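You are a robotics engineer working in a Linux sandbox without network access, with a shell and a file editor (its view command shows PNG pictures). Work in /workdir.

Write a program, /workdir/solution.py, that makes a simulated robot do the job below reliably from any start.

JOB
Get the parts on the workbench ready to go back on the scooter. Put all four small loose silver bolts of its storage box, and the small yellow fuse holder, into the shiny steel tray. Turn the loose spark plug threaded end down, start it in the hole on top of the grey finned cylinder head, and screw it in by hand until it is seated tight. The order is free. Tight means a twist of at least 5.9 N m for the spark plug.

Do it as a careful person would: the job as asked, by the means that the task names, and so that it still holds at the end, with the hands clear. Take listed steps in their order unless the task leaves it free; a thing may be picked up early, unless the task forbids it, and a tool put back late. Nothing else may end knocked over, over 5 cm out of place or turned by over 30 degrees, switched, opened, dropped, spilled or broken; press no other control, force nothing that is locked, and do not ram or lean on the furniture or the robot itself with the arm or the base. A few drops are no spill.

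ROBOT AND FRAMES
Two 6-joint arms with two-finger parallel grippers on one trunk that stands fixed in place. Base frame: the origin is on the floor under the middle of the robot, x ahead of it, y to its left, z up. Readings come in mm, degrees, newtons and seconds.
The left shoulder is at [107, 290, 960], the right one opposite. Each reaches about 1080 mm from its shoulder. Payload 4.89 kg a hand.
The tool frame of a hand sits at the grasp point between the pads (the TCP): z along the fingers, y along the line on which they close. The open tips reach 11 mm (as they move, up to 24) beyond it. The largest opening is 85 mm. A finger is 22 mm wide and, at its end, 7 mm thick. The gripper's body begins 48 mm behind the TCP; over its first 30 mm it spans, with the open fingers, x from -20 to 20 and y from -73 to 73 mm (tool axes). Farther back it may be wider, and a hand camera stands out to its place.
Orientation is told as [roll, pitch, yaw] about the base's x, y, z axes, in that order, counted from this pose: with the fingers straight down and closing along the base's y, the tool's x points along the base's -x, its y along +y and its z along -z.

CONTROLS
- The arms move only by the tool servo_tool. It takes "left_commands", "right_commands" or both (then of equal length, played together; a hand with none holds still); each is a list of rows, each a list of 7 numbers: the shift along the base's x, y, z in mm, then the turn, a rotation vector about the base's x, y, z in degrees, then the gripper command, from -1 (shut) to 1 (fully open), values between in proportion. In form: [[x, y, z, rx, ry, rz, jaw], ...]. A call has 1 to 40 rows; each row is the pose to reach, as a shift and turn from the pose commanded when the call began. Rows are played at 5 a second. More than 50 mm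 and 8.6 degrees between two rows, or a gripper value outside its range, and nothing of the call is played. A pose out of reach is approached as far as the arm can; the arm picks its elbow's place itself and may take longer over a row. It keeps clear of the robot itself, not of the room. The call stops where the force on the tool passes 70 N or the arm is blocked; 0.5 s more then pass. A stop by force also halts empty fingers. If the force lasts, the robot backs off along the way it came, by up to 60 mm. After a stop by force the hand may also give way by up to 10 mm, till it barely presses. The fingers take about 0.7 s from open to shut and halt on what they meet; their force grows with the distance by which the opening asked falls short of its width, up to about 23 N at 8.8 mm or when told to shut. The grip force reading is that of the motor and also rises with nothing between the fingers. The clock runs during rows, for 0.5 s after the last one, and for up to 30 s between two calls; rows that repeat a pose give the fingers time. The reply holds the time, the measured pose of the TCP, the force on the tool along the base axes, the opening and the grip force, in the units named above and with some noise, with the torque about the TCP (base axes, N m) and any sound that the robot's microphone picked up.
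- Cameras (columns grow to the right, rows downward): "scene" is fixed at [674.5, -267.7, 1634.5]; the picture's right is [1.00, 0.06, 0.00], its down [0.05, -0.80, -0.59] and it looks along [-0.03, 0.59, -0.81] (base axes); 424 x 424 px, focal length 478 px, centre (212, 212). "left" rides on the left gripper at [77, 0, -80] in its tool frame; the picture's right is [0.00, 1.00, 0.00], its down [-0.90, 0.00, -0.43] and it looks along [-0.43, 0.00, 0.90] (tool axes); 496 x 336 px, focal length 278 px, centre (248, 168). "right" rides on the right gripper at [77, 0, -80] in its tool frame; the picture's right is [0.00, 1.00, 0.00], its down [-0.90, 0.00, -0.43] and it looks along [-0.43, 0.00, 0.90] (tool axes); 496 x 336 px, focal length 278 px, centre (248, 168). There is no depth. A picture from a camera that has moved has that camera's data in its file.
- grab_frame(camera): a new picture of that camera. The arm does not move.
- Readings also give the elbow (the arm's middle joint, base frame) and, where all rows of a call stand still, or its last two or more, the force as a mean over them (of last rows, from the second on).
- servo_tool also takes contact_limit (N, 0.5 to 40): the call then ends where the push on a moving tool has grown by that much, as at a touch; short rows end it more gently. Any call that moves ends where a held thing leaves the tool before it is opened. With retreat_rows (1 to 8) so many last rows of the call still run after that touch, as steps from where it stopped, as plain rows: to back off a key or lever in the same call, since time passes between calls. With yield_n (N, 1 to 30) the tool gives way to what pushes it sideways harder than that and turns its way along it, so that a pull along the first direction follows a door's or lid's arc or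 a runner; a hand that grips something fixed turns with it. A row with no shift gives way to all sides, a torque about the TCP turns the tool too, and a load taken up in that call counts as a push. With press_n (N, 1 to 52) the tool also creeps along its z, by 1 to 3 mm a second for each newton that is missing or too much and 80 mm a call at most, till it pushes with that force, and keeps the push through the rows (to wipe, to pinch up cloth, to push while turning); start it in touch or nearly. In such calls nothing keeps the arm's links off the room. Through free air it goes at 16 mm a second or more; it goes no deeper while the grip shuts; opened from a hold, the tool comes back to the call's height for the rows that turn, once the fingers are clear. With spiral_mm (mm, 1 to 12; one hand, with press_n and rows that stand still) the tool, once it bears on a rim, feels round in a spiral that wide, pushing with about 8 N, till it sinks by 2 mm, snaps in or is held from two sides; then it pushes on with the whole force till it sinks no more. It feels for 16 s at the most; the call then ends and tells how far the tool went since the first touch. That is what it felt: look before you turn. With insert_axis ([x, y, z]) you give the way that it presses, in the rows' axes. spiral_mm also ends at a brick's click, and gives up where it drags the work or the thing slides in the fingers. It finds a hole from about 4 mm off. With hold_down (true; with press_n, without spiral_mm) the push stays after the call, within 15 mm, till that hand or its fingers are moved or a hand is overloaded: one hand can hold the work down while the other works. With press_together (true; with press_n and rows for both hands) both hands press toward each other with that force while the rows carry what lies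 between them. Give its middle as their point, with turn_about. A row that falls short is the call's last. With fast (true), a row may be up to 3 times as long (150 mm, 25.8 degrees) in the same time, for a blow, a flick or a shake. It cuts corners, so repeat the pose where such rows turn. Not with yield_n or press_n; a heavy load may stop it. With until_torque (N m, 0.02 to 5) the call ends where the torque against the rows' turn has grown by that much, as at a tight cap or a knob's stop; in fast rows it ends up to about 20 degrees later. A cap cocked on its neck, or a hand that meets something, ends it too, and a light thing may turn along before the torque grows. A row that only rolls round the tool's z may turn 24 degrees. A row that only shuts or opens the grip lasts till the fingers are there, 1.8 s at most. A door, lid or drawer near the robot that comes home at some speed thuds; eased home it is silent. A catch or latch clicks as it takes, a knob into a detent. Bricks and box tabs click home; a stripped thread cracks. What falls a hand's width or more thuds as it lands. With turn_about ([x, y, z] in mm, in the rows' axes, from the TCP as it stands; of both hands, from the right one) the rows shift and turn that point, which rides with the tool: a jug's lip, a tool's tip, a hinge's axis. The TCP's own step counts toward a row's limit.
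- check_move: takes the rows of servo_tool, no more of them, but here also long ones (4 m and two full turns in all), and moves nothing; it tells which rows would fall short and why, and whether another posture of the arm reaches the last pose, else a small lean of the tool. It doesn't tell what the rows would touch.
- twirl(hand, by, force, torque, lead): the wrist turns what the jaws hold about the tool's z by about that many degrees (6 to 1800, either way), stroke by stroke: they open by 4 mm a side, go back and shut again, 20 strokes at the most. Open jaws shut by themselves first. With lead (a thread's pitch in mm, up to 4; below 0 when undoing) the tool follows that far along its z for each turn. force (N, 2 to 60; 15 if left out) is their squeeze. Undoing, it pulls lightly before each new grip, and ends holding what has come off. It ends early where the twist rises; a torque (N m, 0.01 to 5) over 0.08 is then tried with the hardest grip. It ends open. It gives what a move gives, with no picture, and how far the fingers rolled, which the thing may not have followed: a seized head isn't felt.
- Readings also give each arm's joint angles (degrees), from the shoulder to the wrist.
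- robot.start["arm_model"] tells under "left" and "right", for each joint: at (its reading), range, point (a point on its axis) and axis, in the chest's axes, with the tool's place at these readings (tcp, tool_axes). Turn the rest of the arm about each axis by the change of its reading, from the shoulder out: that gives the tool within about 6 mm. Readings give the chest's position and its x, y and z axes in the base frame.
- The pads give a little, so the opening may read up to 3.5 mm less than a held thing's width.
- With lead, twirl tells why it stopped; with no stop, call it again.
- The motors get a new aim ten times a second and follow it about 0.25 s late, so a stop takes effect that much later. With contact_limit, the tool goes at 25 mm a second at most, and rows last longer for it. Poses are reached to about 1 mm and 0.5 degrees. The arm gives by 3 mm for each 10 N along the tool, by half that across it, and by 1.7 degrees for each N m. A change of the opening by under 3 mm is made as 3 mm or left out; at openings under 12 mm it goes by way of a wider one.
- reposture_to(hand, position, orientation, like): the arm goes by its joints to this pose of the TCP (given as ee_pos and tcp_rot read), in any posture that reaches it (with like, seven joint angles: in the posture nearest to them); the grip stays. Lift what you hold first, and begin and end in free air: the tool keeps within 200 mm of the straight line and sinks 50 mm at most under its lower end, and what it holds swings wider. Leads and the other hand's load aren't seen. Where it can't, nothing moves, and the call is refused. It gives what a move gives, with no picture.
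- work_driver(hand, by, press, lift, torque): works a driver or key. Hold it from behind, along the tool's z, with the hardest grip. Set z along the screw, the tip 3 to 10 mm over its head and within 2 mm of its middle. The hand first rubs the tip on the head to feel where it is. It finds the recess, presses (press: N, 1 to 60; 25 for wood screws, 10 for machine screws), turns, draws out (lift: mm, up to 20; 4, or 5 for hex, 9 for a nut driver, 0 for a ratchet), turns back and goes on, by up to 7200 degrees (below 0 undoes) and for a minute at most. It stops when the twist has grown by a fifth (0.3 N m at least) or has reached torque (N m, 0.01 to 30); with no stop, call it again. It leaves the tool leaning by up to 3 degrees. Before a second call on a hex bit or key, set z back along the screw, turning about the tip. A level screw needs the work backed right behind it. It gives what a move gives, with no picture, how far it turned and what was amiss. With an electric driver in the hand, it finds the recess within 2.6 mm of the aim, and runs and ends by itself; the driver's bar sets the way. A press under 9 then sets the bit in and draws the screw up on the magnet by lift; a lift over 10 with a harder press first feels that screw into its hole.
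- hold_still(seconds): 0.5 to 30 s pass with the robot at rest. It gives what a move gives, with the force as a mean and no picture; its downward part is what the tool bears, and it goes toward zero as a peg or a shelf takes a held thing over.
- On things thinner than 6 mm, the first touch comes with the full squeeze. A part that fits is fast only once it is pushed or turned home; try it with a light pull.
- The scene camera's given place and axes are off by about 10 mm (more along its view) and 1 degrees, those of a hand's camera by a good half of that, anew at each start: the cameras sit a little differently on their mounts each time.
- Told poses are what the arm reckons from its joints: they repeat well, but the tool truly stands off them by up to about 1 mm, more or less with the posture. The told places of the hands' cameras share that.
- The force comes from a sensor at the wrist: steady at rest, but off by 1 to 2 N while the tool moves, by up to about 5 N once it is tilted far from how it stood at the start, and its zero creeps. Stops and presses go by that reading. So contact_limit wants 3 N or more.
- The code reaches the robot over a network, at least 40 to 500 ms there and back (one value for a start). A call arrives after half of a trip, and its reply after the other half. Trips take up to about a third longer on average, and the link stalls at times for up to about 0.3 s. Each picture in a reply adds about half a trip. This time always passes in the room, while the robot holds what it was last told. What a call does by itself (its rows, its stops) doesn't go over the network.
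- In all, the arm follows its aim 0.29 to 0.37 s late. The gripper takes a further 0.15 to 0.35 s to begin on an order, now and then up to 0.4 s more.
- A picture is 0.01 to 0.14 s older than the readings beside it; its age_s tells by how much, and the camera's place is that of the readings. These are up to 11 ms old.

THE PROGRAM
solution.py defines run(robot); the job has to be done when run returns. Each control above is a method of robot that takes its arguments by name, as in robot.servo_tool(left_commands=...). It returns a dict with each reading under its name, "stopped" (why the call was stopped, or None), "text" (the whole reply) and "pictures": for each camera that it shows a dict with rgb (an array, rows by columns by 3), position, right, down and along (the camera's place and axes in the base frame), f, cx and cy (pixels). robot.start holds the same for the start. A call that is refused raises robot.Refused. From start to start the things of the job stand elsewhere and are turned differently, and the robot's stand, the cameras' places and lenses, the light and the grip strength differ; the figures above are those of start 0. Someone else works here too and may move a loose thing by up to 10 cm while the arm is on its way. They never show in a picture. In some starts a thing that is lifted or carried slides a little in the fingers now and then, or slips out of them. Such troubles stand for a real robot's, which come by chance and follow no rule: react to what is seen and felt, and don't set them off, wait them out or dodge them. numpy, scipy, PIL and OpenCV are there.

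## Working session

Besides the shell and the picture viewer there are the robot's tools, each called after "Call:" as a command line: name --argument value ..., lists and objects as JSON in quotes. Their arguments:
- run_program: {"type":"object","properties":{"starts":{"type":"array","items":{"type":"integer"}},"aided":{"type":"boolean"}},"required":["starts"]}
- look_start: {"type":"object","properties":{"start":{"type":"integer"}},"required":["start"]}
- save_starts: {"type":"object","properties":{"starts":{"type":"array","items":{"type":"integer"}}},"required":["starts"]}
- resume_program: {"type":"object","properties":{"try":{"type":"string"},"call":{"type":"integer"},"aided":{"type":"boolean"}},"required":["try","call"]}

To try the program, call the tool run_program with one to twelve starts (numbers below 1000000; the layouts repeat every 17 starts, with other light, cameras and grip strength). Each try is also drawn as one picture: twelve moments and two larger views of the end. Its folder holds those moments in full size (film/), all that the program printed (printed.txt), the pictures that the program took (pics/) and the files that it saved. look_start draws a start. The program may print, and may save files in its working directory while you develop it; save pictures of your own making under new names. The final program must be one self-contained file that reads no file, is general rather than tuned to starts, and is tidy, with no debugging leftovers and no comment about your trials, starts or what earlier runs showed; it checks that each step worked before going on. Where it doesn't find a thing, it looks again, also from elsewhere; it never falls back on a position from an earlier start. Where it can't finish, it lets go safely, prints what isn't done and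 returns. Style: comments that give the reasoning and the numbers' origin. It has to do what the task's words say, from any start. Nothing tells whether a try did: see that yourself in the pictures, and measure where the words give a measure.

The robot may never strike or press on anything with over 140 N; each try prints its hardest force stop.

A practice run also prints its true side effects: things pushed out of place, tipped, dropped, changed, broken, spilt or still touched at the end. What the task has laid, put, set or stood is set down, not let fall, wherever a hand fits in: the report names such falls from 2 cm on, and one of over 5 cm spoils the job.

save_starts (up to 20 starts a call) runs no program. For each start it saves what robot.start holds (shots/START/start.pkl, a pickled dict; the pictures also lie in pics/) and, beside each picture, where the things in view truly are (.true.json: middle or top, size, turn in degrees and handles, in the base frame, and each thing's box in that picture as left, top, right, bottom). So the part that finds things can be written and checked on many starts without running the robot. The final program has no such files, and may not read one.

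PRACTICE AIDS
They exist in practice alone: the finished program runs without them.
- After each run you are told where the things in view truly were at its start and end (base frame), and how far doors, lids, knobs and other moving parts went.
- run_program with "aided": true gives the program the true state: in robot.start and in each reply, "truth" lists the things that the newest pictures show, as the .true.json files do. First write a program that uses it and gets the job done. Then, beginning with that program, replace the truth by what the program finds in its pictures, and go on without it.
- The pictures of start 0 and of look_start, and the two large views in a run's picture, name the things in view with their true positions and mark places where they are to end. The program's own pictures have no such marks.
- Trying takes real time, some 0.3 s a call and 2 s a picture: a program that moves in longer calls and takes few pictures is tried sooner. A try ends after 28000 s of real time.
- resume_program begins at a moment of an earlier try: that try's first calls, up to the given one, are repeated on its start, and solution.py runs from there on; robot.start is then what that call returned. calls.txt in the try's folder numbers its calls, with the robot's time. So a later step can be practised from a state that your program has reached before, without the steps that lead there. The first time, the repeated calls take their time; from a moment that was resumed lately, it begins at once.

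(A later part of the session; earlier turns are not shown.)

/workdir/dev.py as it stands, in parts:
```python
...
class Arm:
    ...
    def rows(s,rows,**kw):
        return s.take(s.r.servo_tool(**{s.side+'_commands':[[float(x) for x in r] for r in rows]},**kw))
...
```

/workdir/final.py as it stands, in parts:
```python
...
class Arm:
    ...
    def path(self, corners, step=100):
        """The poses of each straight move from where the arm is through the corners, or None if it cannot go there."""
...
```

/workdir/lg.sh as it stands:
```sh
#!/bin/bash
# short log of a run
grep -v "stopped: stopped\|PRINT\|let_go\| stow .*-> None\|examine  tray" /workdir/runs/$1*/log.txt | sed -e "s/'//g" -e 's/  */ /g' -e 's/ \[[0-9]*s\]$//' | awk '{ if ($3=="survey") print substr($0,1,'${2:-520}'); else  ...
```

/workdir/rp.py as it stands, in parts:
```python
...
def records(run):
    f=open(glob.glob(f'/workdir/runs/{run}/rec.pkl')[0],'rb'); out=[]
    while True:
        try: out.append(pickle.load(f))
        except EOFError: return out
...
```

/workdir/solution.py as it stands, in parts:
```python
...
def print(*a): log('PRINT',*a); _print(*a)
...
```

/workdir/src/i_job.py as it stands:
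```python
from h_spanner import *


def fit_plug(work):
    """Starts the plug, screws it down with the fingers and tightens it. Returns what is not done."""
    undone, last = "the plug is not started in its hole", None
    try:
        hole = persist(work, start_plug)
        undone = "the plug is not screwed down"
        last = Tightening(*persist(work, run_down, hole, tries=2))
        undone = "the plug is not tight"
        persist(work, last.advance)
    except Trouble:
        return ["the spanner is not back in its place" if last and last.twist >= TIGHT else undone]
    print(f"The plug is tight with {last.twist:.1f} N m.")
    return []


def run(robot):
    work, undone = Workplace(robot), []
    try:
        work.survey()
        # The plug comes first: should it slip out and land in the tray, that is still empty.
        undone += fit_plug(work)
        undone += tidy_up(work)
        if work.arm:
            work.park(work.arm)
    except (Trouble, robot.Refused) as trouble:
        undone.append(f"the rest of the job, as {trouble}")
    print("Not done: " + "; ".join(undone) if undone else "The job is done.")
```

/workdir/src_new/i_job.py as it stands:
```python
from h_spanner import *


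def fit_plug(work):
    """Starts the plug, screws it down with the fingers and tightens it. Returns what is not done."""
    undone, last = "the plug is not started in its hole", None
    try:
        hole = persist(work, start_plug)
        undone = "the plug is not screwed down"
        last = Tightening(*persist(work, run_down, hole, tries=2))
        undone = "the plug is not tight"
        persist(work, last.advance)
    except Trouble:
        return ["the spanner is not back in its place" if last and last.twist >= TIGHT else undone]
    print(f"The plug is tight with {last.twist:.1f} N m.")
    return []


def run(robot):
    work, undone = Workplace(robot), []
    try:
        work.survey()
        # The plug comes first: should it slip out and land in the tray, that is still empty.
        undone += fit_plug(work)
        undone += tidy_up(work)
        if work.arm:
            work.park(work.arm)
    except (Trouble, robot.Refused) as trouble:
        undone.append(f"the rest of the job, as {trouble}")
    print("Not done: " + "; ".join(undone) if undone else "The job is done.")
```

Call:
run_program --starts '[8,9,11,12,14,15,16,10]' --aided true

```text
start 8: the program ran to its end; ended at 877 s after 476 calls; force stops 0; side effects: none; picture: runs/036_start8/film.png
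truly, at the start (base frame, mm): box bolt middle [400.0, -257.0, 807.0], turned -93.0 degrees; parts tray middle [500.0, -170.0, 812.0], turned -90.0 degrees; box bolt middle [370.0, -177.0, 807.0], turned -96.0 degrees; box bolt middle [505.0, 53.0, 811.0], turned 142.0 degrees; box bolt middle [318.0, 133.0, 811.0], turned 100.0 degrees; fuse holder middle [286.0, -21.0, 806.0], turned -90.0 degrees; cylinder head middle [700.0, -80.0, 849.0], turned -90.0 degrees; drive case cover middle [600.0, 169.0, 813.0], turned -90.0 degrees; plug spanner middle [790.0, 207.0, 811.0], turned 0.0 degrees; scooter battery middle [720.0, -300.0, 850.0], turned -15.0 degrees; 8 mm T-wrench middle [615.0, -352.0, 806.0], turned 0.0 degrees; spark plug middle [466.0, -20.0, 808.0], turned -90.0 degrees; motor oil bottle middle [960.0, 260.0, 911.0], turned -80.0 degrees; funnel middle [940.0, 100.0, 862.0], turned -90.0 degrees; air box lid middle [930.0, -370.0, 871.0], turned -90.0 degrees
truly, at the end (base frame, mm): box bolt middle [520.0, -211.0, 811.0], turned -177.0 degrees; parts tray middle [500.0, -170.0, 812.0], turned -90.0 degrees; box bolt middle [481.0, -212.0, 811.0], turned 0.0 degrees; box bolt middle [519.0, -131.0, 815.0], turned -163.0 degrees; box bolt middle [515.0, -171.0, 815.0], turned 33.0 degrees; fuse holder middle [483.0, -150.0, 810.0], turned -90.0 degrees; cylinder head middle [700.0, -80.0, 849.0], turned -90.0 degrees; 8 mm T-wrench middle [615.0, -352.0, 806.0], turned 0.0 degrees
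truly, parts that move: left bench drawer slides from 0 (shut) to 340 (open) mm: 0 at the start, 0 to 0 on the way, 0 at the end
The plug is tight with 7.5 N m.
The job is done.

start 9: the program ran to its end; ended at 1031 s after 642 calls; force stops 0; side effects: none; picture: runs/036_start9/film.png
truly, at the start (base frame, mm): box bolt middle [350.0, -7.0, 807.0], turned -93.0 degrees; parts tray middle [450.0, 80.0, 812.0], turned -90.0 degrees; box bolt middle [320.0, 73.0, 807.0], turned -96.0 degrees; box bolt middle [313.0, 286.0, 811.0], turned -168.0 degrees; box bolt middle [307.0, 248.0, 811.0], turned 31.0 degrees; fuse holder middle [339.0, 390.0, 806.0], turned -80.0 degrees; cylinder head middle [650.0, 170.0, 849.0], turned -90.0 degrees; drive case cover middle [550.0, 419.0, 813.0], turned -90.0 degrees; scooter battery middle [670.0, -50.0, 850.0], turned -15.0 degrees; spark plug middle [416.0, 230.0, 808.0], turned -90.0 degrees; 8 mm T-wrench middle [565.0, -102.0, 806.0], turned 0.0 degrees; plug spanner middle [740.0, 457.0, 811.0], turned 0.0 degrees
truly, at the end (base frame, mm): box bolt middle [469.0, 39.0, 811.0], turned -90.0 degrees; parts tray middle [450.0, 80.0, 812.0], turned -90.0 degrees; box bolt middle [434.0, 40.0, 811.0], turned -90.0 degrees; box bolt middle [464.0, 80.0, 815.0], turned -140.0 degrees; box bolt middle [463.0, 121.0, 815.0], turned 99.0 degrees; fuse holder middle [431.0, 101.0, 810.0], turned -90.0 degrees; cylinder head middle [650.0, 170.0, 849.0], turned -90.0 degrees; drive case cover middle [550.0, 419.0, 813.0], turned -90.0 degrees
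truly, parts that move: left bench drawer slides from 0 (shut) to 340 (open) mm: 0 at the start, 0 to 0 on the way, 0 at the end
The plug is tight with 7.3 N m.
With the fuse: the fingers closed to 0 mm at [335. 412. 826.]
With the fuse: the left arm finds no place to look at [240. 396. 810.]
The job is done.

start 11: the program ran to its end; ended at 1096 s after 568 calls; force stops 0; side effects: plug spanner was dropped, not set down; picture: runs/036_start11/film.png
truly, at the start (base frame, mm): box bolt middle [350.0, -307.0, 807.0], turned -93.0 degrees; parts tray middle [450.0, -220.0, 812.0], turned -90.0 degrees; box bolt middle [320.0, -227.0, 807.0], turned -96.0 degrees; box bolt middle [303.0, 35.0, 811.0], turned -102.0 degrees; box bolt middle [373.0, -144.0, 811.0], turned -133.0 degrees; fuse holder middle [365.0, 16.0, 806.0], turned -2.0 degrees; cylinder head middle [650.0, -130.0, 849.0], turned -90.0 degrees; spark plug middle [416.0, -70.0, 808.0], turned -90.0 degrees; drive case cover middle [550.0, 119.0, 813.0], turned -90.0 degrees; 8 mm T-wrench middle [565.0, -402.0, 806.0], turned 0.0 degrees; scooter battery middle [670.0, -350.0, 850.0], turned -15.0 degrees; plug spanner middle [740.0, 157.0, 811.0], turned 0.0 degrees
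truly, at the end (base frame, mm): box bolt middle [465.0, -177.0, 811.0], turned 2.0 degrees; parts tray middle [450.0, -220.0, 812.0], turned -90.0 degrees; box bolt middle [469.0, -263.0, 811.0], turned 92.0 degrees; box bolt middle [463.0, -220.0, 815.0], turned -162.0 degrees; box bolt middle [430.0, -265.0, 815.0], turned -129.0 degrees; fuse holder middle [431.0, -202.0, 810.0], turned -90.0 degrees; cylinder head middle [650.0, -130.0, 849.0], turned -90.0 degrees; 8 mm T-wrench middle [565.0, -402.0, 806.0], turned 0.0 degrees
truly, parts that move: left bench drawer slides from 0 (shut) to 340 (open) mm: 0 at the start, 0 to 0 on the way, 0 at the end
Trouble: it slipped out of the left hand at [ 719.  134. 1102.]
The plug is tight with 7.7 N m.
The job is done.

start 12: the program ran to its end; ended at 1022 s after 620 calls; force stops 0; side effects: none; picture: runs/036_start12/film.png
truly, at the start (base frame, mm): box bolt middle [747.0, -111.0, 807.0], turned -48.0 degrees; parts tray middle [757.0, 21.0, 812.0], turned -45.0 degrees; box bolt middle [669.0, -75.0, 807.0], turned -51.0 degrees; box bolt middle [639.0, -132.0, 811.0], turned 145.0 degrees; box bolt middle [514.0, -2.0, 811.0], turned -23.0 degrees; fuse holder middle [466.0, 64.0, 806.0], turned 9.0 degrees; cylinder head middle [834.0, 226.0, 849.0], turned -45.0 degrees; drive case cover middle [588.0, 332.0, 813.0], turned -45.0 degrees; plug spanner middle [695.0, 493.0, 811.0], turned 45.0 degrees; spark plug middle [626.0, 103.0, 808.0], turned -45.0 degrees; motor oil bottle middle [778.0, 651.0, 911.0], turned -35.0 degrees; funnel middle [877.0, 523.0, 862.0], turned -45.0 degrees; measuring jug middle [1018.0, 382.0, 872.0], turned -45.0 degrees
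truly, at the end (base frame, mm): box bolt middle [774.0, -18.0, 811.0], turned -134.0 degrees; parts tray middle [757.0, 21.0, 812.0], turned -45.0 degrees; box bolt middle [800.0, 8.0, 811.0], turned -45.0 degrees; box bolt middle [737.0, 65.0, 815.0], turned 141.0 degrees; box bolt middle [765.0, 30.0, 815.0], turned 68.0 degrees; fuse holder middle [730.0, 21.0, 810.0], turned -45.0 degrees; cylinder head middle [834.0, 226.0, 849.0], turned -45.0 degrees; drive case cover middle [588.0, 332.0, 813.0], turned -45.0 degrees
truly, parts that move: left bench drawer slides from 0 (shut) to 340 (open) mm: 0 at the start, 0 to 0 on the way, 0 at the end
The plug is tight with 7.6 N m.
The job is done.

start 14: the program ran to its end; ended at 888 s after 471 calls; force stops 0; side effects: none; picture: runs/036_start14/film.png
truly, at the start (base frame, mm): box bolt middle [450.0, -7.0, 807.0], turned -93.0 degrees; parts tray middle [550.0, 80.0, 812.0], turned -90.0 degrees; box bolt middle [420.0, 73.0, 807.0], turned -96.0 degrees; box bolt middle [508.0, -30.0, 811.0], turned 130.0 degrees; box bolt middle [441.0, 273.0, 811.0], turned 37.0 degrees; fuse holder middle [360.0, 204.0, 806.0], turned -1.0 degrees; cylinder head middle [750.0, 170.0, 849.0], turned -90.0 degrees; drive case cover middle [650.0, 419.0, 813.0], turned -90.0 degrees; plug spanner middle [840.0, 457.0, 811.0], turned 0.0 degrees; 8 mm T-wrench middle [665.0, -102.0, 806.0], turned 0.0 degrees; spark plug middle [516.0, 230.0, 808.0], turned -90.0 degrees; scooter battery middle [770.0, -50.0, 850.0], turned -15.0 degrees
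truly, at the end (base frame, mm): box bolt middle [569.0, 38.0, 811.0], turned -89.0 degrees; parts tray middle [550.0, 80.0, 812.0], turned -90.0 degrees; box bolt middle [534.0, 39.0, 811.0], turned -89.0 degrees; box bolt middle [569.0, 125.0, 815.0], turned 115.0 degrees; box bolt middle [564.0, 80.0, 815.0], turned 56.0 degrees; fuse holder middle [532.0, 100.0, 810.0], turned -90.0 degrees; cylinder head middle [750.0, 170.0, 849.0], turned -90.0 degrees
truly, parts that move: left bench drawer slides from 0 (shut) to 340 (open) mm: 0 at the start, 0 to 0 on the way, 0 at the end
The plug is tight with 7.7 N m.
The job is done.

start 15: the program ran to its end; ended at 1280 s after 817 calls; force stops 0; side effects: none; picture: runs/036_start15/film.png
truly, at the start (base frame, mm): box bolt middle [400.0, 43.0, 807.0], turned -93.0 degrees; parts tray middle [500.0, 130.0, 812.0], turned -90.0 degrees; box bolt middle [370.0, 123.0, 807.0], turned -96.0 degrees; box bolt middle [422.0, 122.0, 811.0], turned -5.0 degrees; box bolt middle [604.0, 249.0, 811.0], turned 89.0 degrees; fuse holder middle [353.0, 267.0, 806.0], turned 42.0 degrees; cylinder head middle [700.0, 220.0, 849.0], turned -90.0 degrees; drive case cover middle [600.0, 469.0, 813.0], turned -90.0 degrees; plug spanner middle [790.0, 507.0, 811.0], turned 0.0 degrees; spark plug middle [466.0, 280.0, 808.0], turned -90.0 degrees; 8 mm T-wrench middle [615.0, -52.0, 806.0], turned 0.0 degrees; scooter battery middle [720.0, 0.0, 850.0], turned -15.0 degrees; motor oil bottle middle [960.0, 560.0, 911.0], turned -80.0 degrees; funnel middle [940.0, 400.0, 862.0], turned -90.0 degrees
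truly, at the end (base frame, mm): box bolt middle [517.0, 171.0, 811.0], turned 90.0 degrees; parts tray middle [500.0, 130.0, 812.0], turned -90.0 degrees; box bolt middle [520.0, 90.0, 811.0], turned -90.0 degrees; box bolt middle [479.0, 91.0, 815.0], turned -11.0 degrees; box bolt middle [604.0, 249.0, 811.0], turned 89.0 degrees; fuse holder middle [483.0, 155.0, 810.0], turned 90.0 degrees; cylinder head middle [700.0, 220.0, 849.0], turned -90.0 degrees; drive case cover middle [600.0, 469.0, 813.0], turned -90.0 degrees
truly, parts that move: left bench drawer slides from 0 (shut) to 340 (open) mm: 0 at the start, 0 to 0 on the way, 0 at the end
The plug is tight with 7.6 N m.
With the bolt: the fingers closed to 0 mm at [ 804. -802.  826.]
With the bolt: the right arm fell short of [ 808. -780.  854.]
With the bolt: the bolt is not to be seen near [ 808. -780.  809.]
With the bolt: the right arm fell short of [ 806. -778.  854.]
With the bolt: the bolt is not to be seen near [ 806. -778.  809.]
With the bolt: the bolt is not to be seen near [707. 647. 809.]
Not done: bolts not in the tray: 1

start 16: the program ran to its end; ended at 1172 s after 653 calls; force stops 0; side effects: plug spanner was dropped, not set down; picture: runs/036_start16/film.png
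truly, at the start (base frame, mm): box bolt middle [400.0, -257.0, 807.0], turned -93.0 degrees; parts tray middle [481.0, -109.0, 812.0], turned -5.0 degrees; box bolt middle [370.0, -177.0, 807.0], turned -96.0 degrees; box bolt middle [390.0, 33.0, 811.0], turned -148.0 degrees; box bolt middle [461.0, 293.0, 811.0], turned -62.0 degrees; fuse holder middle [376.0, 113.0, 806.0], turned -165.0 degrees; cylinder head middle [700.0, -80.0, 849.0], turned -90.0 degrees; scooter battery middle [720.0, -300.0, 850.0], turned -15.0 degrees; drive case cover middle [600.0, 169.0, 813.0], turned -90.0 degrees; 8 mm T-wrench middle [615.0, -352.0, 806.0], turned 0.0 degrees; plug spanner middle [790.0, 207.0, 811.0], turned 0.0 degrees; spark plug middle [466.0, -20.0, 808.0], turned -90.0 degrees; motor oil bottle middle [960.0, 260.0, 911.0], turned -80.0 degrees; funnel middle [940.0, 100.0, 862.0], turned -90.0 degrees
truly, at the end (base frame, mm): box bolt middle [439.0, -87.0, 811.0], turned -5.0 degrees; parts tray middle [481.0, -109.0, 812.0], turned -5.0 degrees; box bolt middle [519.0, -129.0, 811.0], turned -3.0 degrees; box bolt middle [524.0, -97.0, 815.0], turned -120.0 degrees; box bolt middle [482.0, -86.0, 815.0], turned -143.0 degrees; fuse holder middle [457.0, -123.0, 810.0], turned 174.0 degrees; cylinder head middle [700.0, -80.0, 849.0], turned -90.0 degrees; 8 mm T-wrench middle [615.0, -352.0, 806.0], turned 0.0 degrees
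truly, parts that move: left bench drawer slides from 0 (shut) to 340 (open) mm: 0 at the start, 0 to 0 on the way, 0 at the end
Trouble: it slipped out of the right hand at [447. 148. 858.]
Trouble: it slipped out of the left hand at [ 771.  183. 1103.]
The plug is tight with 7.8 N m.
The job is done.

start 10: the program ran to its end; ended at 1381 s after 746 calls; force stops 0; side effects: plug spanner was pushed out of place; picture: runs/036_start10/film.png
truly, at the start (base frame, mm): box bolt middle [500.0, -257.0, 807.0], turned -93.0 degrees; parts tray middle [600.0, -115.0, 812.0], turned 167.0 degrees; box bolt middle [470.0, -177.0, 807.0], turned -96.0 degrees; box bolt middle [486.0, 14.0, 811.0], turned 101.0 degrees; box bolt middle [485.0, 210.0, 811.0], turned 83.0 degrees; fuse holder middle [559.0, 51.0, 806.0], turned -59.0 degrees; cylinder head middle [800.0, -80.0, 849.0], turned -90.0 degrees; spark plug middle [566.0, -20.0, 808.0], turned -90.0 degrees; scooter battery middle [820.0, -300.0, 850.0], turned -15.0 degrees; 8 mm T-wrench middle [715.0, -352.0, 806.0], turned 0.0 degrees; drive case cover middle [700.0, 169.0, 813.0], turned -90.0 degrees
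truly, at the end (base frame, mm): box bolt middle [563.0, -88.0, 811.0], turned 169.0 degrees; parts tray middle [600.0, -115.0, 812.0], turned 167.0 degrees; box bolt middle [638.0, -140.0, 811.0], turned 168.0 degrees; box bolt middle [644.0, -108.0, 815.0], turned 129.0 degrees; box bolt middle [602.0, -100.0, 815.0], turned 102.0 degrees; fuse holder middle [575.0, -128.0, 810.0], turned -13.0 degrees; cylinder head middle [800.0, -80.0, 849.0], turned -90.0 degrees
truly, parts that move: left bench drawer slides from 0 (shut) to 340 (open) mm: 0 at the start, 0 to 0 on the way, 0 at the end
Trouble: it slipped out of the left hand at [ 781.  -91. 1034.]
Trouble: no spanner is to be seen
Trouble: no spanner is to be seen
Trouble: no spanner is to be seen
Trouble: no spanner is to be seen
Not done: the plug is not tight
```

```bash
cd /workdir; python - <<'E'
from t_w import *
for run in sorted(os.path.basename(p) for p in glob.glob('runs/03[0456]*')):
    rec=records(run)
    for k,(n,a,r) in enumerate(rec):
        if n=='servo_tool' and r.get('stopped') and 'left the tool' in r['stopped']:
            s='left' if 'left_commands' in a else 'right'; rows=a[s+'_commands']
            j=k
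            while not (rec[j][0]=='servo_tool' and rec[j][1].get(s+'_commands',[[0]*7])[-1][6]>-1): j-=1
            end=None
            for n2,a2,r2 in rec[k:k+75]:
                for t in r2.get('truth') or []:
                    if t['name']=='plug spanner' and n2=='grab_frame': end=(t['centre'],t['yaw'],t['tilt'],t['foot_top_z'])
            print(run,k,re.search(r'row \d+',r['stopped'])[0],'of',len(rows),'held %.0fs'%(r['clock']-rec[j][2]['clock']),np.round(rows[-1][:3]),r[s+'_ee_pos'],'w',rec[k-1][2].get(s+'_grip_width'),end if 11<(rec[k-1][2].get(s+'_grip_width') or 0)<12.5 else '')
E
./lg.sh 036_start9 | grep -i "fuse" | grep -v survey | cut -c1-170 | head -6
```

```text
030_start10 281 row 4 of 6 held 6s [  0.   0. 270.] [885.0, 201.0, 968.5] w 11.6 ([896.0, 227.0, 811.0], 1.0, 94, [794.0, 827.0])
030_start13 87 row 3 of 3 held 3s [  0.   0. 100.] [591.2, -71.5, 925.3] w 10.2 
034_start13 312 row 19 of 19 held 13s [-60. 310.   0.] [767.9, 181.1, 1102.0] w 11.5 ([822.0, 190.0, 818.0], -1.0, 85, [782.0, 854.0])
035_start5 1040 row 5 of 7 held 6s [  0.   0. 270.] [785.2, 402.3, 988.4] w None 
035_start7 97 row 3 of 3 held 4s [  0.   0. 100.] [441.7, 79.9, 925.4] w None 
036_start10 309 row 2 of 2 held 27s [0. 0. 0.] [781.0, -90.7, 1033.8] w 11.6 ([828.0, -71.0, 991.0], 82.0, 25, [897.0, 1084.0])
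036_start11 328 row 15 of 15 held 14s [ 80. 244.  -0.] [718.7, 133.5, 1101.5] w 11.5 ([745.0, 183.0, 811.0], 0.0, 94, [794.0, 827.0])
036_start16 99 row 5 of 6 held 4s [-49. 235.  -0.] [447.2, 148.4, 857.8] w 18.2 
036_start16 436 row 19 of 19 held 13s [ 92. 263.   0.] [770.8, 183.3, 1102.7] w 11.5 ([782.0, 218.0, 811.0], -1.0, 94, [794.0, 827.0])
 659.9 #362 examine fuse F(1.03 [336. 405. 809.7] 281) -> F(0.95 [335.5 406. 809.7] 279)
 675.2 #373 stow fuse F(1.03 [336. 405. 809.7] 281) ((21,18),(21,0)) 89.2 !! Trouble the fingers closed to 0 mm at [335. 412. 826.]
 692.6 #410 examine fuse F(0.93 [335.5 406. 809.7] 279) !! Trouble the left arm finds no place to look at [240. 396. 810.]
 692.6 #410 stow fuse F(0.93 [335.5 406. 809.7] 279) ((21,18),(21,0)) 89.2 !! Trouble the left arm finds no place to look at [240. 396. 810.]
 837.6 #504 examine fuse F(1.00 [240.5 393.5 809.7] 311) -> F(1.08 [241. 394. 809.7] 315)
```

```bash
cd /workdir && ls && wc -l src/* && cat src/head.txt && cat src/a_motion.py
```

```text
__pycache__
build.py
cal.pkl
cal0.pkl
cal1.pkl
dev.py
devlog.py
devtail.txt
dm.py
ed.py
final.py
lg.sh
log.txt
mont.py
pics
rec.pkl
rp.py
runs
shots
show.py
sm.sh
solution.py
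src
start0
t_b.py
t_bolt.py
t_cal.py
t_f.py
t_h.py
t_mos.py
t_r.py
t_s.py
t_t.py
t_u.py
t_v.py
t_w.py
t_x.py
t_y.py
v
      0 src/__pycache__
    219 src/a_motion.py
    167 src/b_views.py
    220 src/c_find.py
    133 src/d_room.py
    272 src/e_work.py
    110 src/f_parts.py
    210 src/g_plug.py
    175 src/h_spanner.py
     14 src/head.txt
     30 src/i_job.py
   1550 totalwc: src/__pycache__: Is a directory
```

```bash
cd /workdir && cat src/b_views.py src/c_find.py
```

```text
from a_motion import *
from functools import cached_property


class Patch:
    """A level rectangle of the world, drawn from above: its rows run along the base's y, its columns along x."""

    def __init__(self, middle, half, scale, yaw=0.0):
        self.middle, self.scale = np.asarray(middle, float), scale
        self.half = np.round(np.broadcast_to(half, 2) / scale).astype(int)
        self.size = tuple(int(n) for n in 2 * self.half + 1)
        self.axes = np.array([heading(yaw), heading(yaw + 90)]) * scale

    def point(self, pixel):
        return self.middle + (np.asarray(pixel, float) - self.half) @ self.axes

    def points(self):
        return self.point(np.dstack(np.meshgrid(*map(np.arange, self.size))))

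    def pixel(self, point):
        return (np.asarray(point, float) - self.middle) @ self.axes.T / self.scale ** 2 + self.half


def blur(image, sigma):
    return cv2.GaussianBlur(np.asarray(image, np.float32), (0, 0), sigma)


class Camera:
    """What the views of one hand camera share: its mount's error (shift in mm, turn in degrees) and the wood's colour."""

    def __init__(self):
        self.mount, self.wood = np.zeros(6), np.zeros(3, np.float32)

    def learn_wood(self, views):
        """The bench top is the commonest colour among the brighter half of the pixels."""
        tones = np.concatenate([v.raw[v.clear][::7] for v in views])
        tones = tones[tones[:, 0] > np.median(tones[:, 0])]
        counts, edges = np.histogram(tones[:, 1], np.arange(0.1, 1.2, 0.01))
        commonest = edges[ndimage.gaussian_filter1d(counts * 1.0, 2).argmax()]
        self.wood[1:] = np.median(tones[np.abs(tones[:, 1] - commonest) < 0.04, 1:], axis=0)


class View:
    """One picture of a hand camera."""

    def __init__(self, picture, camera, opening):
        self.camera = camera
        self.told = np.array(picture["position"], float), np.array([picture[k] for k in ("right", "down", "along")], float).T
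        self.K = np.array([[picture["f"], 0, picture["cx"] - 0.5], [0, picture["f"], picture["cy"] - 0.5], [0, 0, 1]])
        # Light, warmth (red over blue) and green as logarithms: shade then changes only the first.
        r, g, b = np.moveaxis(np.log(blur(picture["rgb"], 0.7) + 3), -1, 0)
        self.raw = np.dstack([(r + g + b) / 3, r - b, g - (r + b) / 2])
        # The own fingers hide the picture's foot: all but a gap as wide as the opening, less a margin for the mount's error.
        rows, columns = np.indices(r.shape)
        rows, columns = (rows - self.K[1, 2]) / self.K[0, 0], np.abs(columns - self.K[0, 2]) / self.K[0, 0]
        self.clear = (rows < np.interp(opening, [30, 85], [0.08, 0.2])) | (columns < opening / 280 - 0.04)

    @cached_property
    def tones(self):
        """Light, warmth and green above those of the bare wood; the exposure differs from picture to picture."""
        tones = self.raw - self.camera.wood
        wood = self.clear & (np.abs(tones[..., 1]) < 0.06)
        tones[..., 0] -= np.percentile(tones[wood if wood.mean() > 0.03 else self.clear][::5, 0], 65)
        return tones

    def pose(self):
        position, axes = self.told
        return position + axes @ self.camera.mount[:3], axes @ turn(self.camera.mount[3:])

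    def project(self, points):
        position, axes = self.pose()
        seen = (np.asarray(points, float) - position) @ axes @ self.K.T
        return seen[..., :2] / np.maximum(seen[..., 2:], 1e-6)

    def rays(self, pixels):
        pixels = np.asarray(pixels, float)
        return np.concatenate([pixels, np.ones_like(pixels[..., :1])], -1) @ np.linalg.inv(self.K).T @ self.pose()[1].T

    def lift(self, pixels, z):
        """Where the pixels' rays meet the level z."""
        position, rays = self.pose()[0], self.rays(pixels)
        return position + rays * ((z - position[2]) / rays[..., 2])[..., None]

    def draw(self, patch, image, farthest=600.0):
        """The picture as if all in it lay on the patch, and where that holds anything."""
        position, axes = self.pose()
        plane = axes.T @ np.column_stack([*patch.axes, patch.point((0, 0)) - position])
        warp = lambda im, how: cv2.warpPerspective(im, self.K @ plane, patch.size, flags=how | cv2.WARP_INVERSE_MAP)
        depth = np.add.outer(plane[2, 1] * np.arange(patch.size[1]), plane[2, 0] * np.arange(patch.size[0])) + plane[2, 2]
        shown = (warp(self.clear.astype(np.uint8), cv2.INTER_NEAREST) > 0) & (depth > 20) & (depth < farthest)
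        return warp(image, cv2.INTER_LINEAR), ndimage.binary_erosion(shown)


def wooden(tones):
    """Where the tones are those of the bench top, its stains and the shadows on it included."""
    return (tones[..., 0] > -0.9) & (tones[..., 1] > -0.13) & (tones[..., 1] < 0.25)


def grain(view, patch):
    """The fine pattern of the bench top without the shadows, and where it is bare wood."""
    tones, shown = view.draw(patch, view.tones, farthest=560)
    wood = shown & wooden(blur(tones, 1.5) * [1, 0.8, 1])
    weight = wood.astype(np.float32)
    mean = lambda sigma: blur(tones[..., 0] * weight, sigma) / (blur(weight, sigma) + 1e-3)
    return (mean(0.6) - mean(5)) * weight, wood


def rough_level(views, levels):
    """The level at which the wood's pattern in the views agrees best."""
    def agreement(z):
        patch = Patch([650, 0, z], (400, 600), 3)
        patterns = np.array([grain(view, patch)[0] for view in views])
        return (patterns.sum(axis=0) ** 2).sum() / max((patterns ** 2).sum(), 1e-9)
    return max(levels, key=agreement)


def calibrate(views, bench):
    """Finds the cameras' mount errors and the bench's height: with both right, all views put the wood's marks at one place.

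    Returns that height and the marks on which the views then agree.
    """
    mounts = [camera.mount for camera in dict.fromkeys(v.camera for v in views)]
    middle = np.mean([v.lift(v.K[:2, 2], bench) for v in views], axis=0)
    side = 17                                                   # half width of a matched square, in pixels of 1.2 mm
    for reach in (16, 4):
        patch = Patch(at(middle, bench), 520, 1.2)
        grains = [grain(v, patch) for v in views]
        inner = [ndimage.minimum_filter(wood, 2 * side + 1, mode="constant") for _, wood in grains]
        matches = []
        for i, (pattern, _) in enumerate(grains):
            corners = cv2.goodFeaturesToTrack(pattern, 70, 0.01, 22, mask=inner[i].astype(np.uint8), blockSize=15)
            for j in range(len(views)):
                found = []
                for x, y in corners[:, 0].astype(int) if corners is not None and j != i else ():
                    wide = side + reach
                    around = grains[j][0][max(y - wide, 0):y + wide + 1, max(x - wide, 0):x + wide + 1]
                    if not inner[j][y, x] or around.shape != (2 * wide + 1,) * 2:
                        continue
                    fit = cv2.matchTemplate(around, pattern[y - side:y + side + 1, x - side:x + side + 1], cv2.TM_CCOEFF_NORMED)
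                    v, u = np.unravel_index(fit.argmax(), fit.shape)
                    if fit[v, u] < 0.6 or min(u, v) < 1 or max(u, v) >= 2 * reach:
                        continue
                    # The peak's curvature gives its exact place and tells how sure that is: less so along the grain.
                    f = fit[v - 1:v + 2, u - 1:u + 2]
                    mixed = (f[0, 2] + f[2, 0] - f[0, 0] - f[2, 2]) / 4
                    bend = np.array([[2 * f[1, 1] - f[1, 0] - f[1, 2], mixed], [mixed, 2 * f[1, 1] - f[0, 1] - f[2, 1]]], float)
                    if np.linalg.eigvalsh(bend)[0] > 0.002:
                        shift = np.array([u, v]) - reach + np.linalg.solve(bend, [f[1, 2] - f[1, 0], f[2, 1] - f[0, 1]]) / 2
                        found.append(((x, y), (x, y) + shift, np.linalg.cholesky(bend / (1.05 - f[1, 1]))))
                if found:
                    a, b, sure = map(np.array, zip(*found))
                    matches.append((views[i], views[i].project(patch.point(a)), views[j], views[j].project(patch.point(b)), sure))

        def misses(x):
            for k, mount in enumerate(mounts):
                mount[:] = x[6 * k:6 * k + 6]
            gaps = [np.einsum("ni,nij->nj", (va.lift(a, x[-1]) - vb.lift(b, x[-1]))[:, :2], sure).ravel()
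                    for va, a, vb, b, sure in matches]
            # The mounts are told to be off by about 6 mm and 0.6 degrees.
            return np.concatenate(gaps + [0.1 * x[:-1] / np.tile([6, 6, 6, 0.6, 0.6, 0.6], len(mounts))])

        x = np.r_[np.concatenate(mounts), bench]
        for scale in (2.0, 0.3) if reach > 4 else (0.2,):
            x = optimize.least_squares(misses, x, loss="cauchy", f_scale=scale, x_scale="jac", max_nfev=15).x
        bench, gaps = x[-1], np.abs(misses(x))
    marks = np.vstack([va.lift(a, bench) for va, a, *_ in matches])
    return bench, marks[gaps[:2 * len(marks)].reshape(-1, 2).max(axis=1) < 0.3]
from b_views import *
from collections import namedtuple
from itertools import islice

Found = namedtuple("Found", "score point yaw")


class Chart:
    """A patch as the three nearest views of each spot show it. Their middle value drops glare and the arm's shadow."""

    def __init__(self, views, patch):
        self.patch = patch
        points, layers, distances = patch.points(), [], []
        for view in views:
            tones, shown = view.draw(patch, view.tones)
            layers.append(np.where(shown[..., None], tones, np.nan))
            distances.append(np.where(shown, np.linalg.norm(points - view.pose()[0], axis=-1), np.inf).astype(np.float32))
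        nearest = np.argsort(distances, axis=0)[:3, ..., None]
        layers = np.sort(np.take_along_axis(np.array(layers), nearest, axis=0), axis=0)
        count = np.isfinite(layers).sum(axis=0, keepdims=True)
        middle = lambda n: np.take_along_axis(layers, np.maximum(n, 0) // 2, axis=0)[0]
        self.tones = np.nan_to_num((middle(count - 1) + middle(count)) / 2)
        self.seen = count[0, ..., 0] > 0
        self.light, self.warmth, self.green = np.moveaxis(self.tones, -1, 0)
        # Bare metal is 0.15 to 0.3 less warm than the wood, a stain less than 0.1.
        self.grey = np.clip((-self.warmth - 0.04) / 0.14, 0, 1)
        # Yellow plastic is 0.15 to 0.5 greener than the wood, tan plastic 0.1; the dark is too noisy to tell.
        self.tint = np.clip((self.green - 0.02) / 0.07, 0, 1) * np.clip(self.light + 1.5, 0, 1)
        self.dull = 0.7 * self.grey - self.light               # steel is darker than the wood or, if it mirrors a lamp, grey
        self.rough = np.abs(self.light - blur(self.light, 3 / patch.scale))


def box(u0, u1, v0, v1=None):
    """The region from u0 to u1 along a thing's axis and, on both sides of it, out to v0 or from v0 to v1."""
    v0, v1 = (0, v0) if v1 is None else (v0, v1)
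    return lambda u, v: (u >= u0) & (u <= u1) & (np.abs(v) >= v0) & (np.abs(v) <= v1)


def ring(r0, r1):
    return lambda u, v: (np.hypot(u, v) >= r0) & (np.hypot(u, v) <= r1)


def both(*regions):
    return lambda u, v: np.any([region(u, v) for region in regions], axis=0)


def left(region):
    return lambda u, v: region(u, v) & (v > 0)


def right(region):
    return lambda u, v: region(u, v) & (v < 0)


def rim(d0, d1):
    """The band from d0 to d1 outside the tray's rim, a rectangle of 160 by 110 mm with corners of radius 20."""
    def region(u, v):
        u, v = np.abs(u) - 60, np.abs(v) - 35
        d = np.hypot(np.maximum(u, 0), np.maximum(v, 0)) + np.minimum(np.maximum(u, v), 0) - 20
        return (d >= d0) & (d <= d1)
    return region


def facing(region, du, dv, aspect=1.0):
    return lambda u, v: region(u, v) & (u * du + v * dv > aspect ** (abs(du) - abs(dv)) * np.abs(u * dv + v * du))


def inside(found, region, points):
    """Whether points lie in a region that is given in the axes of a found thing."""
    offsets, yaw = np.asarray(points)[..., :2] - found.point[:2], found.yaw or 0
    return region(offsets @ heading(yaw)[:2], offsets @ heading(yaw + 90)[:2])


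SIDES = (1, 0), (-1, 0), (0, 1), (0, -1)


# A shape: its height above what it lies on, its radius, the turn after which it looks the same, and its marks.
# A mark says that a map is higher in one region than in another, typically by so much. All sizes are in mm.
Shape = namedtuple("Shape", "height radius period marks")

# u runs toward the thread: white ceramic 10 wide, copper collar, brown hexagon, dark thread that ends black.
CERAMIC, HEXAGON, THREAD = box(-25, -3, 4.5), box(2, 14, 6), box(20, 33, 4.5)
PLUG = Shape(9, 40, 360, [("light", CERAMIC, left(box(-25, -3, 6, 10)), 0.6), ("light", CERAMIC, right(box(-25, -3, 6, 10)), 0.6),
                          ("light", CERAMIC, HEXAGON, 0.7), ("light", HEXAGON, THREAD, 0.6),
                          ("light", both(box(20, 33, 6, 10), box(34, 38, 5)), THREAD, 0.7),
                          ("warmth", box(-2, 14, 6), CERAMIC, 0.2)])
# u = 0 is the middle of the plastic body, 36 long and 18 wide; u runs from its yellow end to the metal tab.
YELLOW, TAN = box(-18, 2, 9), box(6, 18, 8)
FUSE = Shape(10, 30, 360, [("tint", YELLOW, half(box(-18, 2, 11, 16)), 1.0) for half in (left, right)]
             + [("tint", TAN, half(box(6, 18, 10, 15)), 1.0) for half in (left, right)]
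             + [("tint", YELLOW, box(-25, -20, 9), 1.0), ("tint", box(12, 18, 8), box(20, 25, 8), 1.0),
                ("green", YELLOW, TAN, 0.08), ("light", box(-18, 18, 8), box(-18, 18, 11, 16), 0.15)])
TRAY = Shape(25, 105, 180, [("grey", facing(rim(-12, -1), *side, 1.45), facing(rim(2, 10), *side, 1.45), 0.8) for side in SIDES]
             + [("grey", rim(-60, -12), rim(2, 10), 0.7), ("light", rim(2, 10), rim(-12, -3), 0.6)])
# u = 0 is the middle, 72.5 from the T bar (180 by 10) and 77.5 from the mouth of the socket (72 by 22).
SPANNER = Shape(11, 130, 360, [("grey", half(box(-77, -68, 12, 88)), half(both(box(-88, -80, 12, 88), box(-65, -57, 12, 88))), 0.7)
                               for half in (left, right)]
                + [("grey", box(-62, 2, 5), box(-62, 2, 8, 16), 0.7), ("grey", box(8, 77, 9), box(8, 77, 13, 21), 0.7),
                   ("grey", box(58, 77, 8), box(80, 100, 8), 0.7)])
# The hole, 10.5 across, is black in a boss of 26; grey fins stand round that.
HOLE = Shape(98, 46, 1, [("light", facing(ring(6, 12), *side), ring(0, 5), 0.8) for side in SIDES]
             + [("grey", facing(ring(6, 40), *side), None, 1.0) for side in SIDES] + [("rough", ring(20, 44), None, 0.2)])
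# The head's board is as brown as the bench; its four bolts, 120 by 160 apart, tell how it lies. u runs along the ports.
BOARD = Shape(20, 112, 180, [("dull", lambda u, v: ring(0, 5)(abs(u) - 60, abs(v) - 80),
                              lambda u, v: ring(7, 11)(abs(u) - 60, abs(v) - 80), 0.9)])
HOLE_EDGE = Shape(98, 8, 1, [("light", facing(ring(5.3, 7), *side), facing(ring(3.5, 5.2), *side), 1.2) for side in SIDES])


def scores(chart, shape, yaw):
    """How well the shape fits at each pixel: the geometric mean of its marks, so 1 is typical and a missing mark gives 0."""
    n = int(shape.radius / chart.patch.scale) + 1
    fine = (np.arange(3 * (2 * n + 1)) - 3 * n - 1) * chart.patch.scale / 3
    (c, s, _), x, y = heading(yaw), fine[None, :], fine[:, None]
    u, v = c * x + s * y, c * y - s * x

    def mean(region):
        if region is None:
            return 0
        cover = cv2.resize(region(u, v).astype(np.float32), (2 * n + 1,) * 2, interpolation=cv2.INTER_AREA)
        return cover / cover.sum()

    product = chart.seen * 1.0
    for name, high, low, typical in shape.marks:
        step = cv2.filter2D(getattr(chart, name), -1, mean(high) - mean(low), borderType=cv2.BORDER_CONSTANT)
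        # No mark counts for much more than is typical, or a glare could make up for a weak one.
        product = product * np.tanh(np.maximum(step, 0) / typical * 0.7) / np.tanh(0.7)
    return product ** (1 / len(shape.marks))


def best_fits(chart, shape, yaws, allowed=1.0):
    """The places at which the shape fits, the best first and each a radius away from those before it."""
    best, turned, points = -1.0, 0.0, chart.patch.points()
    for yaw in yaws:
        fit = scores(chart, shape, yaw) * allowed
        best, turned = np.maximum(fit, best), np.where(fit > best, yaw, turned)
    while True:
        peak = np.unravel_index(best.argmax(), best.shape)
        yield Found(float(best[peak]), points[peak], float(turned[peak]))
        best[np.linalg.norm(points - points[peak], axis=-1) < shape.radius] = 0


def find(views, shape, middle, half, likely=lambda points: True):
    """Searches the views for a shape that lies on the level of middle and within half of it, first coarsely, then finely."""
    scale, step = (3.0, 4.0) if shape.radius > 60 else (1.5, 10.0)
    level = middle[2] + shape.height
    patch = Patch(at(middle, level), np.add(half, shape.radius), scale)
    allowed = (np.abs(patch.points() - middle)[..., :2] <= half).all(axis=-1) & likely(patch.points())
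    rough, fine = list(islice(best_fits(Chart(views, patch), shape, np.arange(0, shape.period, step), allowed), 4)), []
    for found in rough:
        if found.score >= 0.75 * rough[0].score:                # a coarse step may cost a quarter of the score
            patch = Patch(found.point, shape.radius + 4 * scale, scale / 3)
            allowed = np.linalg.norm(patch.points() - found.point, axis=-1) < 3 * scale
            yaws = found.yaw + np.arange(-7, 8) * step / 10 if shape.period > 1 else [0]
            fine.append(next(best_fits(Chart(views, patch), shape, yaws, allowed)))
    return max(fine, key=lambda found: found.score)


def grey_spots(chart, inset):
    """Spots of a bolt's size, 14 across and 22 long, with wood all round as far as the bench goes; yaw is None if round."""
    scale, places = chart.patch.scale, chart.patch.points()
    insets, margin = inset(places), int(10 / scale)
    disc = lambda mm: cv2.getStructuringElement(cv2.MORPH_ELLIPSE, (int(mm / scale) | 1,) * 2)
    warmth = blur(np.minimum(chart.warmth, 0.05), 1.0 / scale)
    # The colour of the dark under the bench's edge is noise.
    deficit = cv2.morphologyEx(warmth, cv2.MORPH_BLACKHAT, disc(25)) * (chart.seen & ((insets > -5) | (chart.light > -0.8)))
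    blobs, spots = [], []
    for least in 0.09, 0.16:                                    # the second parts a bolt from a shadow beside it
        # The flange's underside mirrors the wood and parts head and shank; closing by 5 mm joins them.
        labels, _ = ndimage.label(cv2.morphologyEx((deficit > least).astype(np.uint8), cv2.MORPH_CLOSE, disc(5)))
        for label, spans in enumerate(ndimage.find_objects(labels), 1):
            near = tuple(slice(max(span.start - margin, 0), span.stop + margin) for span in spans)
            blobs.append((near, labels[near] == label))
    for near, blob in blobs:
        if not 60 < blob.sum() * scale ** 2 < 450:
            continue
        axes = np.linalg.eigh(np.cov(places[near][blob, :2].T))[1]
        spread = places[near][blob, :2] @ axes
        width, length = np.ptp(spread, axis=0) + scale
        gap = ndimage.distance_transform_edt(~blob) * scale
        around = (gap > 1.5) & (gap < 5) & (insets[near] > 0)
        if not (7 < width < 22 and length < 31 and around.sum() * scale ** 2 > 60 and chart.seen[near][gap < 3].all()):
            continue
        level = np.median(warmth[near][around])
        depth = level - np.percentile(warmth[near][blob], 15)
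        score = min(depth / 0.18, 1) * np.mean(warmth[near][around] > level - depth / 2) ** 4
        middle = at(axes @ (spread.max(axis=0) + spread.min(axis=0)) / 2, chart.patch.middle[2])
        on_wood = level > -0.14 and np.median(chart.light[near][around]) > -1
        if on_wood and score > 0.45 and all(np.linalg.norm(spot.point - middle) > 12 for spot in spots):
            spots.append(Found(float(score), middle, bearing(axes[:, 1]) if length > 1.35 * width else None))
    return spots


def find_bolts(views, level, inset):
    """Grey spots, each rated by the better half of the views that show its place: a part of a tall thing wanders."""
    sightings = [(view, grey_spots(Chart([view], Patch(view.lift(view.K[:2, 2], level), 420, 1.2)), inset)) for view in views]
    spots = [(np.linalg.norm(spot.point - view.pose()[0]), spot) for view, found in sightings for spot in found]
    bolts = []
    for _, spot in sorted(spots, key=lambda s: s[0]):
        same = lambda others: [other.score for other in others if np.linalg.norm(other.point - spot.point) < 13]
        if not same(bolts):
            votes = sorted(max(same(found), default=0) for view, found in sightings
                           if view.draw(Patch(spot.point, 12, 12), view.tones)[1].any())
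            # One view alone is less sure than several.
            bolts.append(spot._replace(score=sum(votes[len(votes) // 2:]) / ((len(votes) + 1) // 2 + 0.2)))
    return bolts


def sight_hole(views, guess):
    """The hole's middle: where the rays through the middle of its edge meet. Also how far they miss that point."""
    starts, rays = [], []
    for view in views:
        found = next(best_fits(Chart([view], Patch(guess, 16, 0.16)), HOLE_EDGE, [0]))
        if found.score > 0.4:
            starts.append(view.pose()[0])
            rays.append(unit(found.point - starts[-1]))
    if len(rays) < 2:
        raise Trouble("the hole's edge is not to be seen")
    across = np.array([np.eye(3) - np.outer(ray, ray) for ray in rays])
    point = np.linalg.solve(across.sum(axis=0), np.einsum("nij,nj->i", across, starts))
    return point, np.linalg.norm(np.einsum("nij,nj->ni", across, point - starts), axis=1).max()
```

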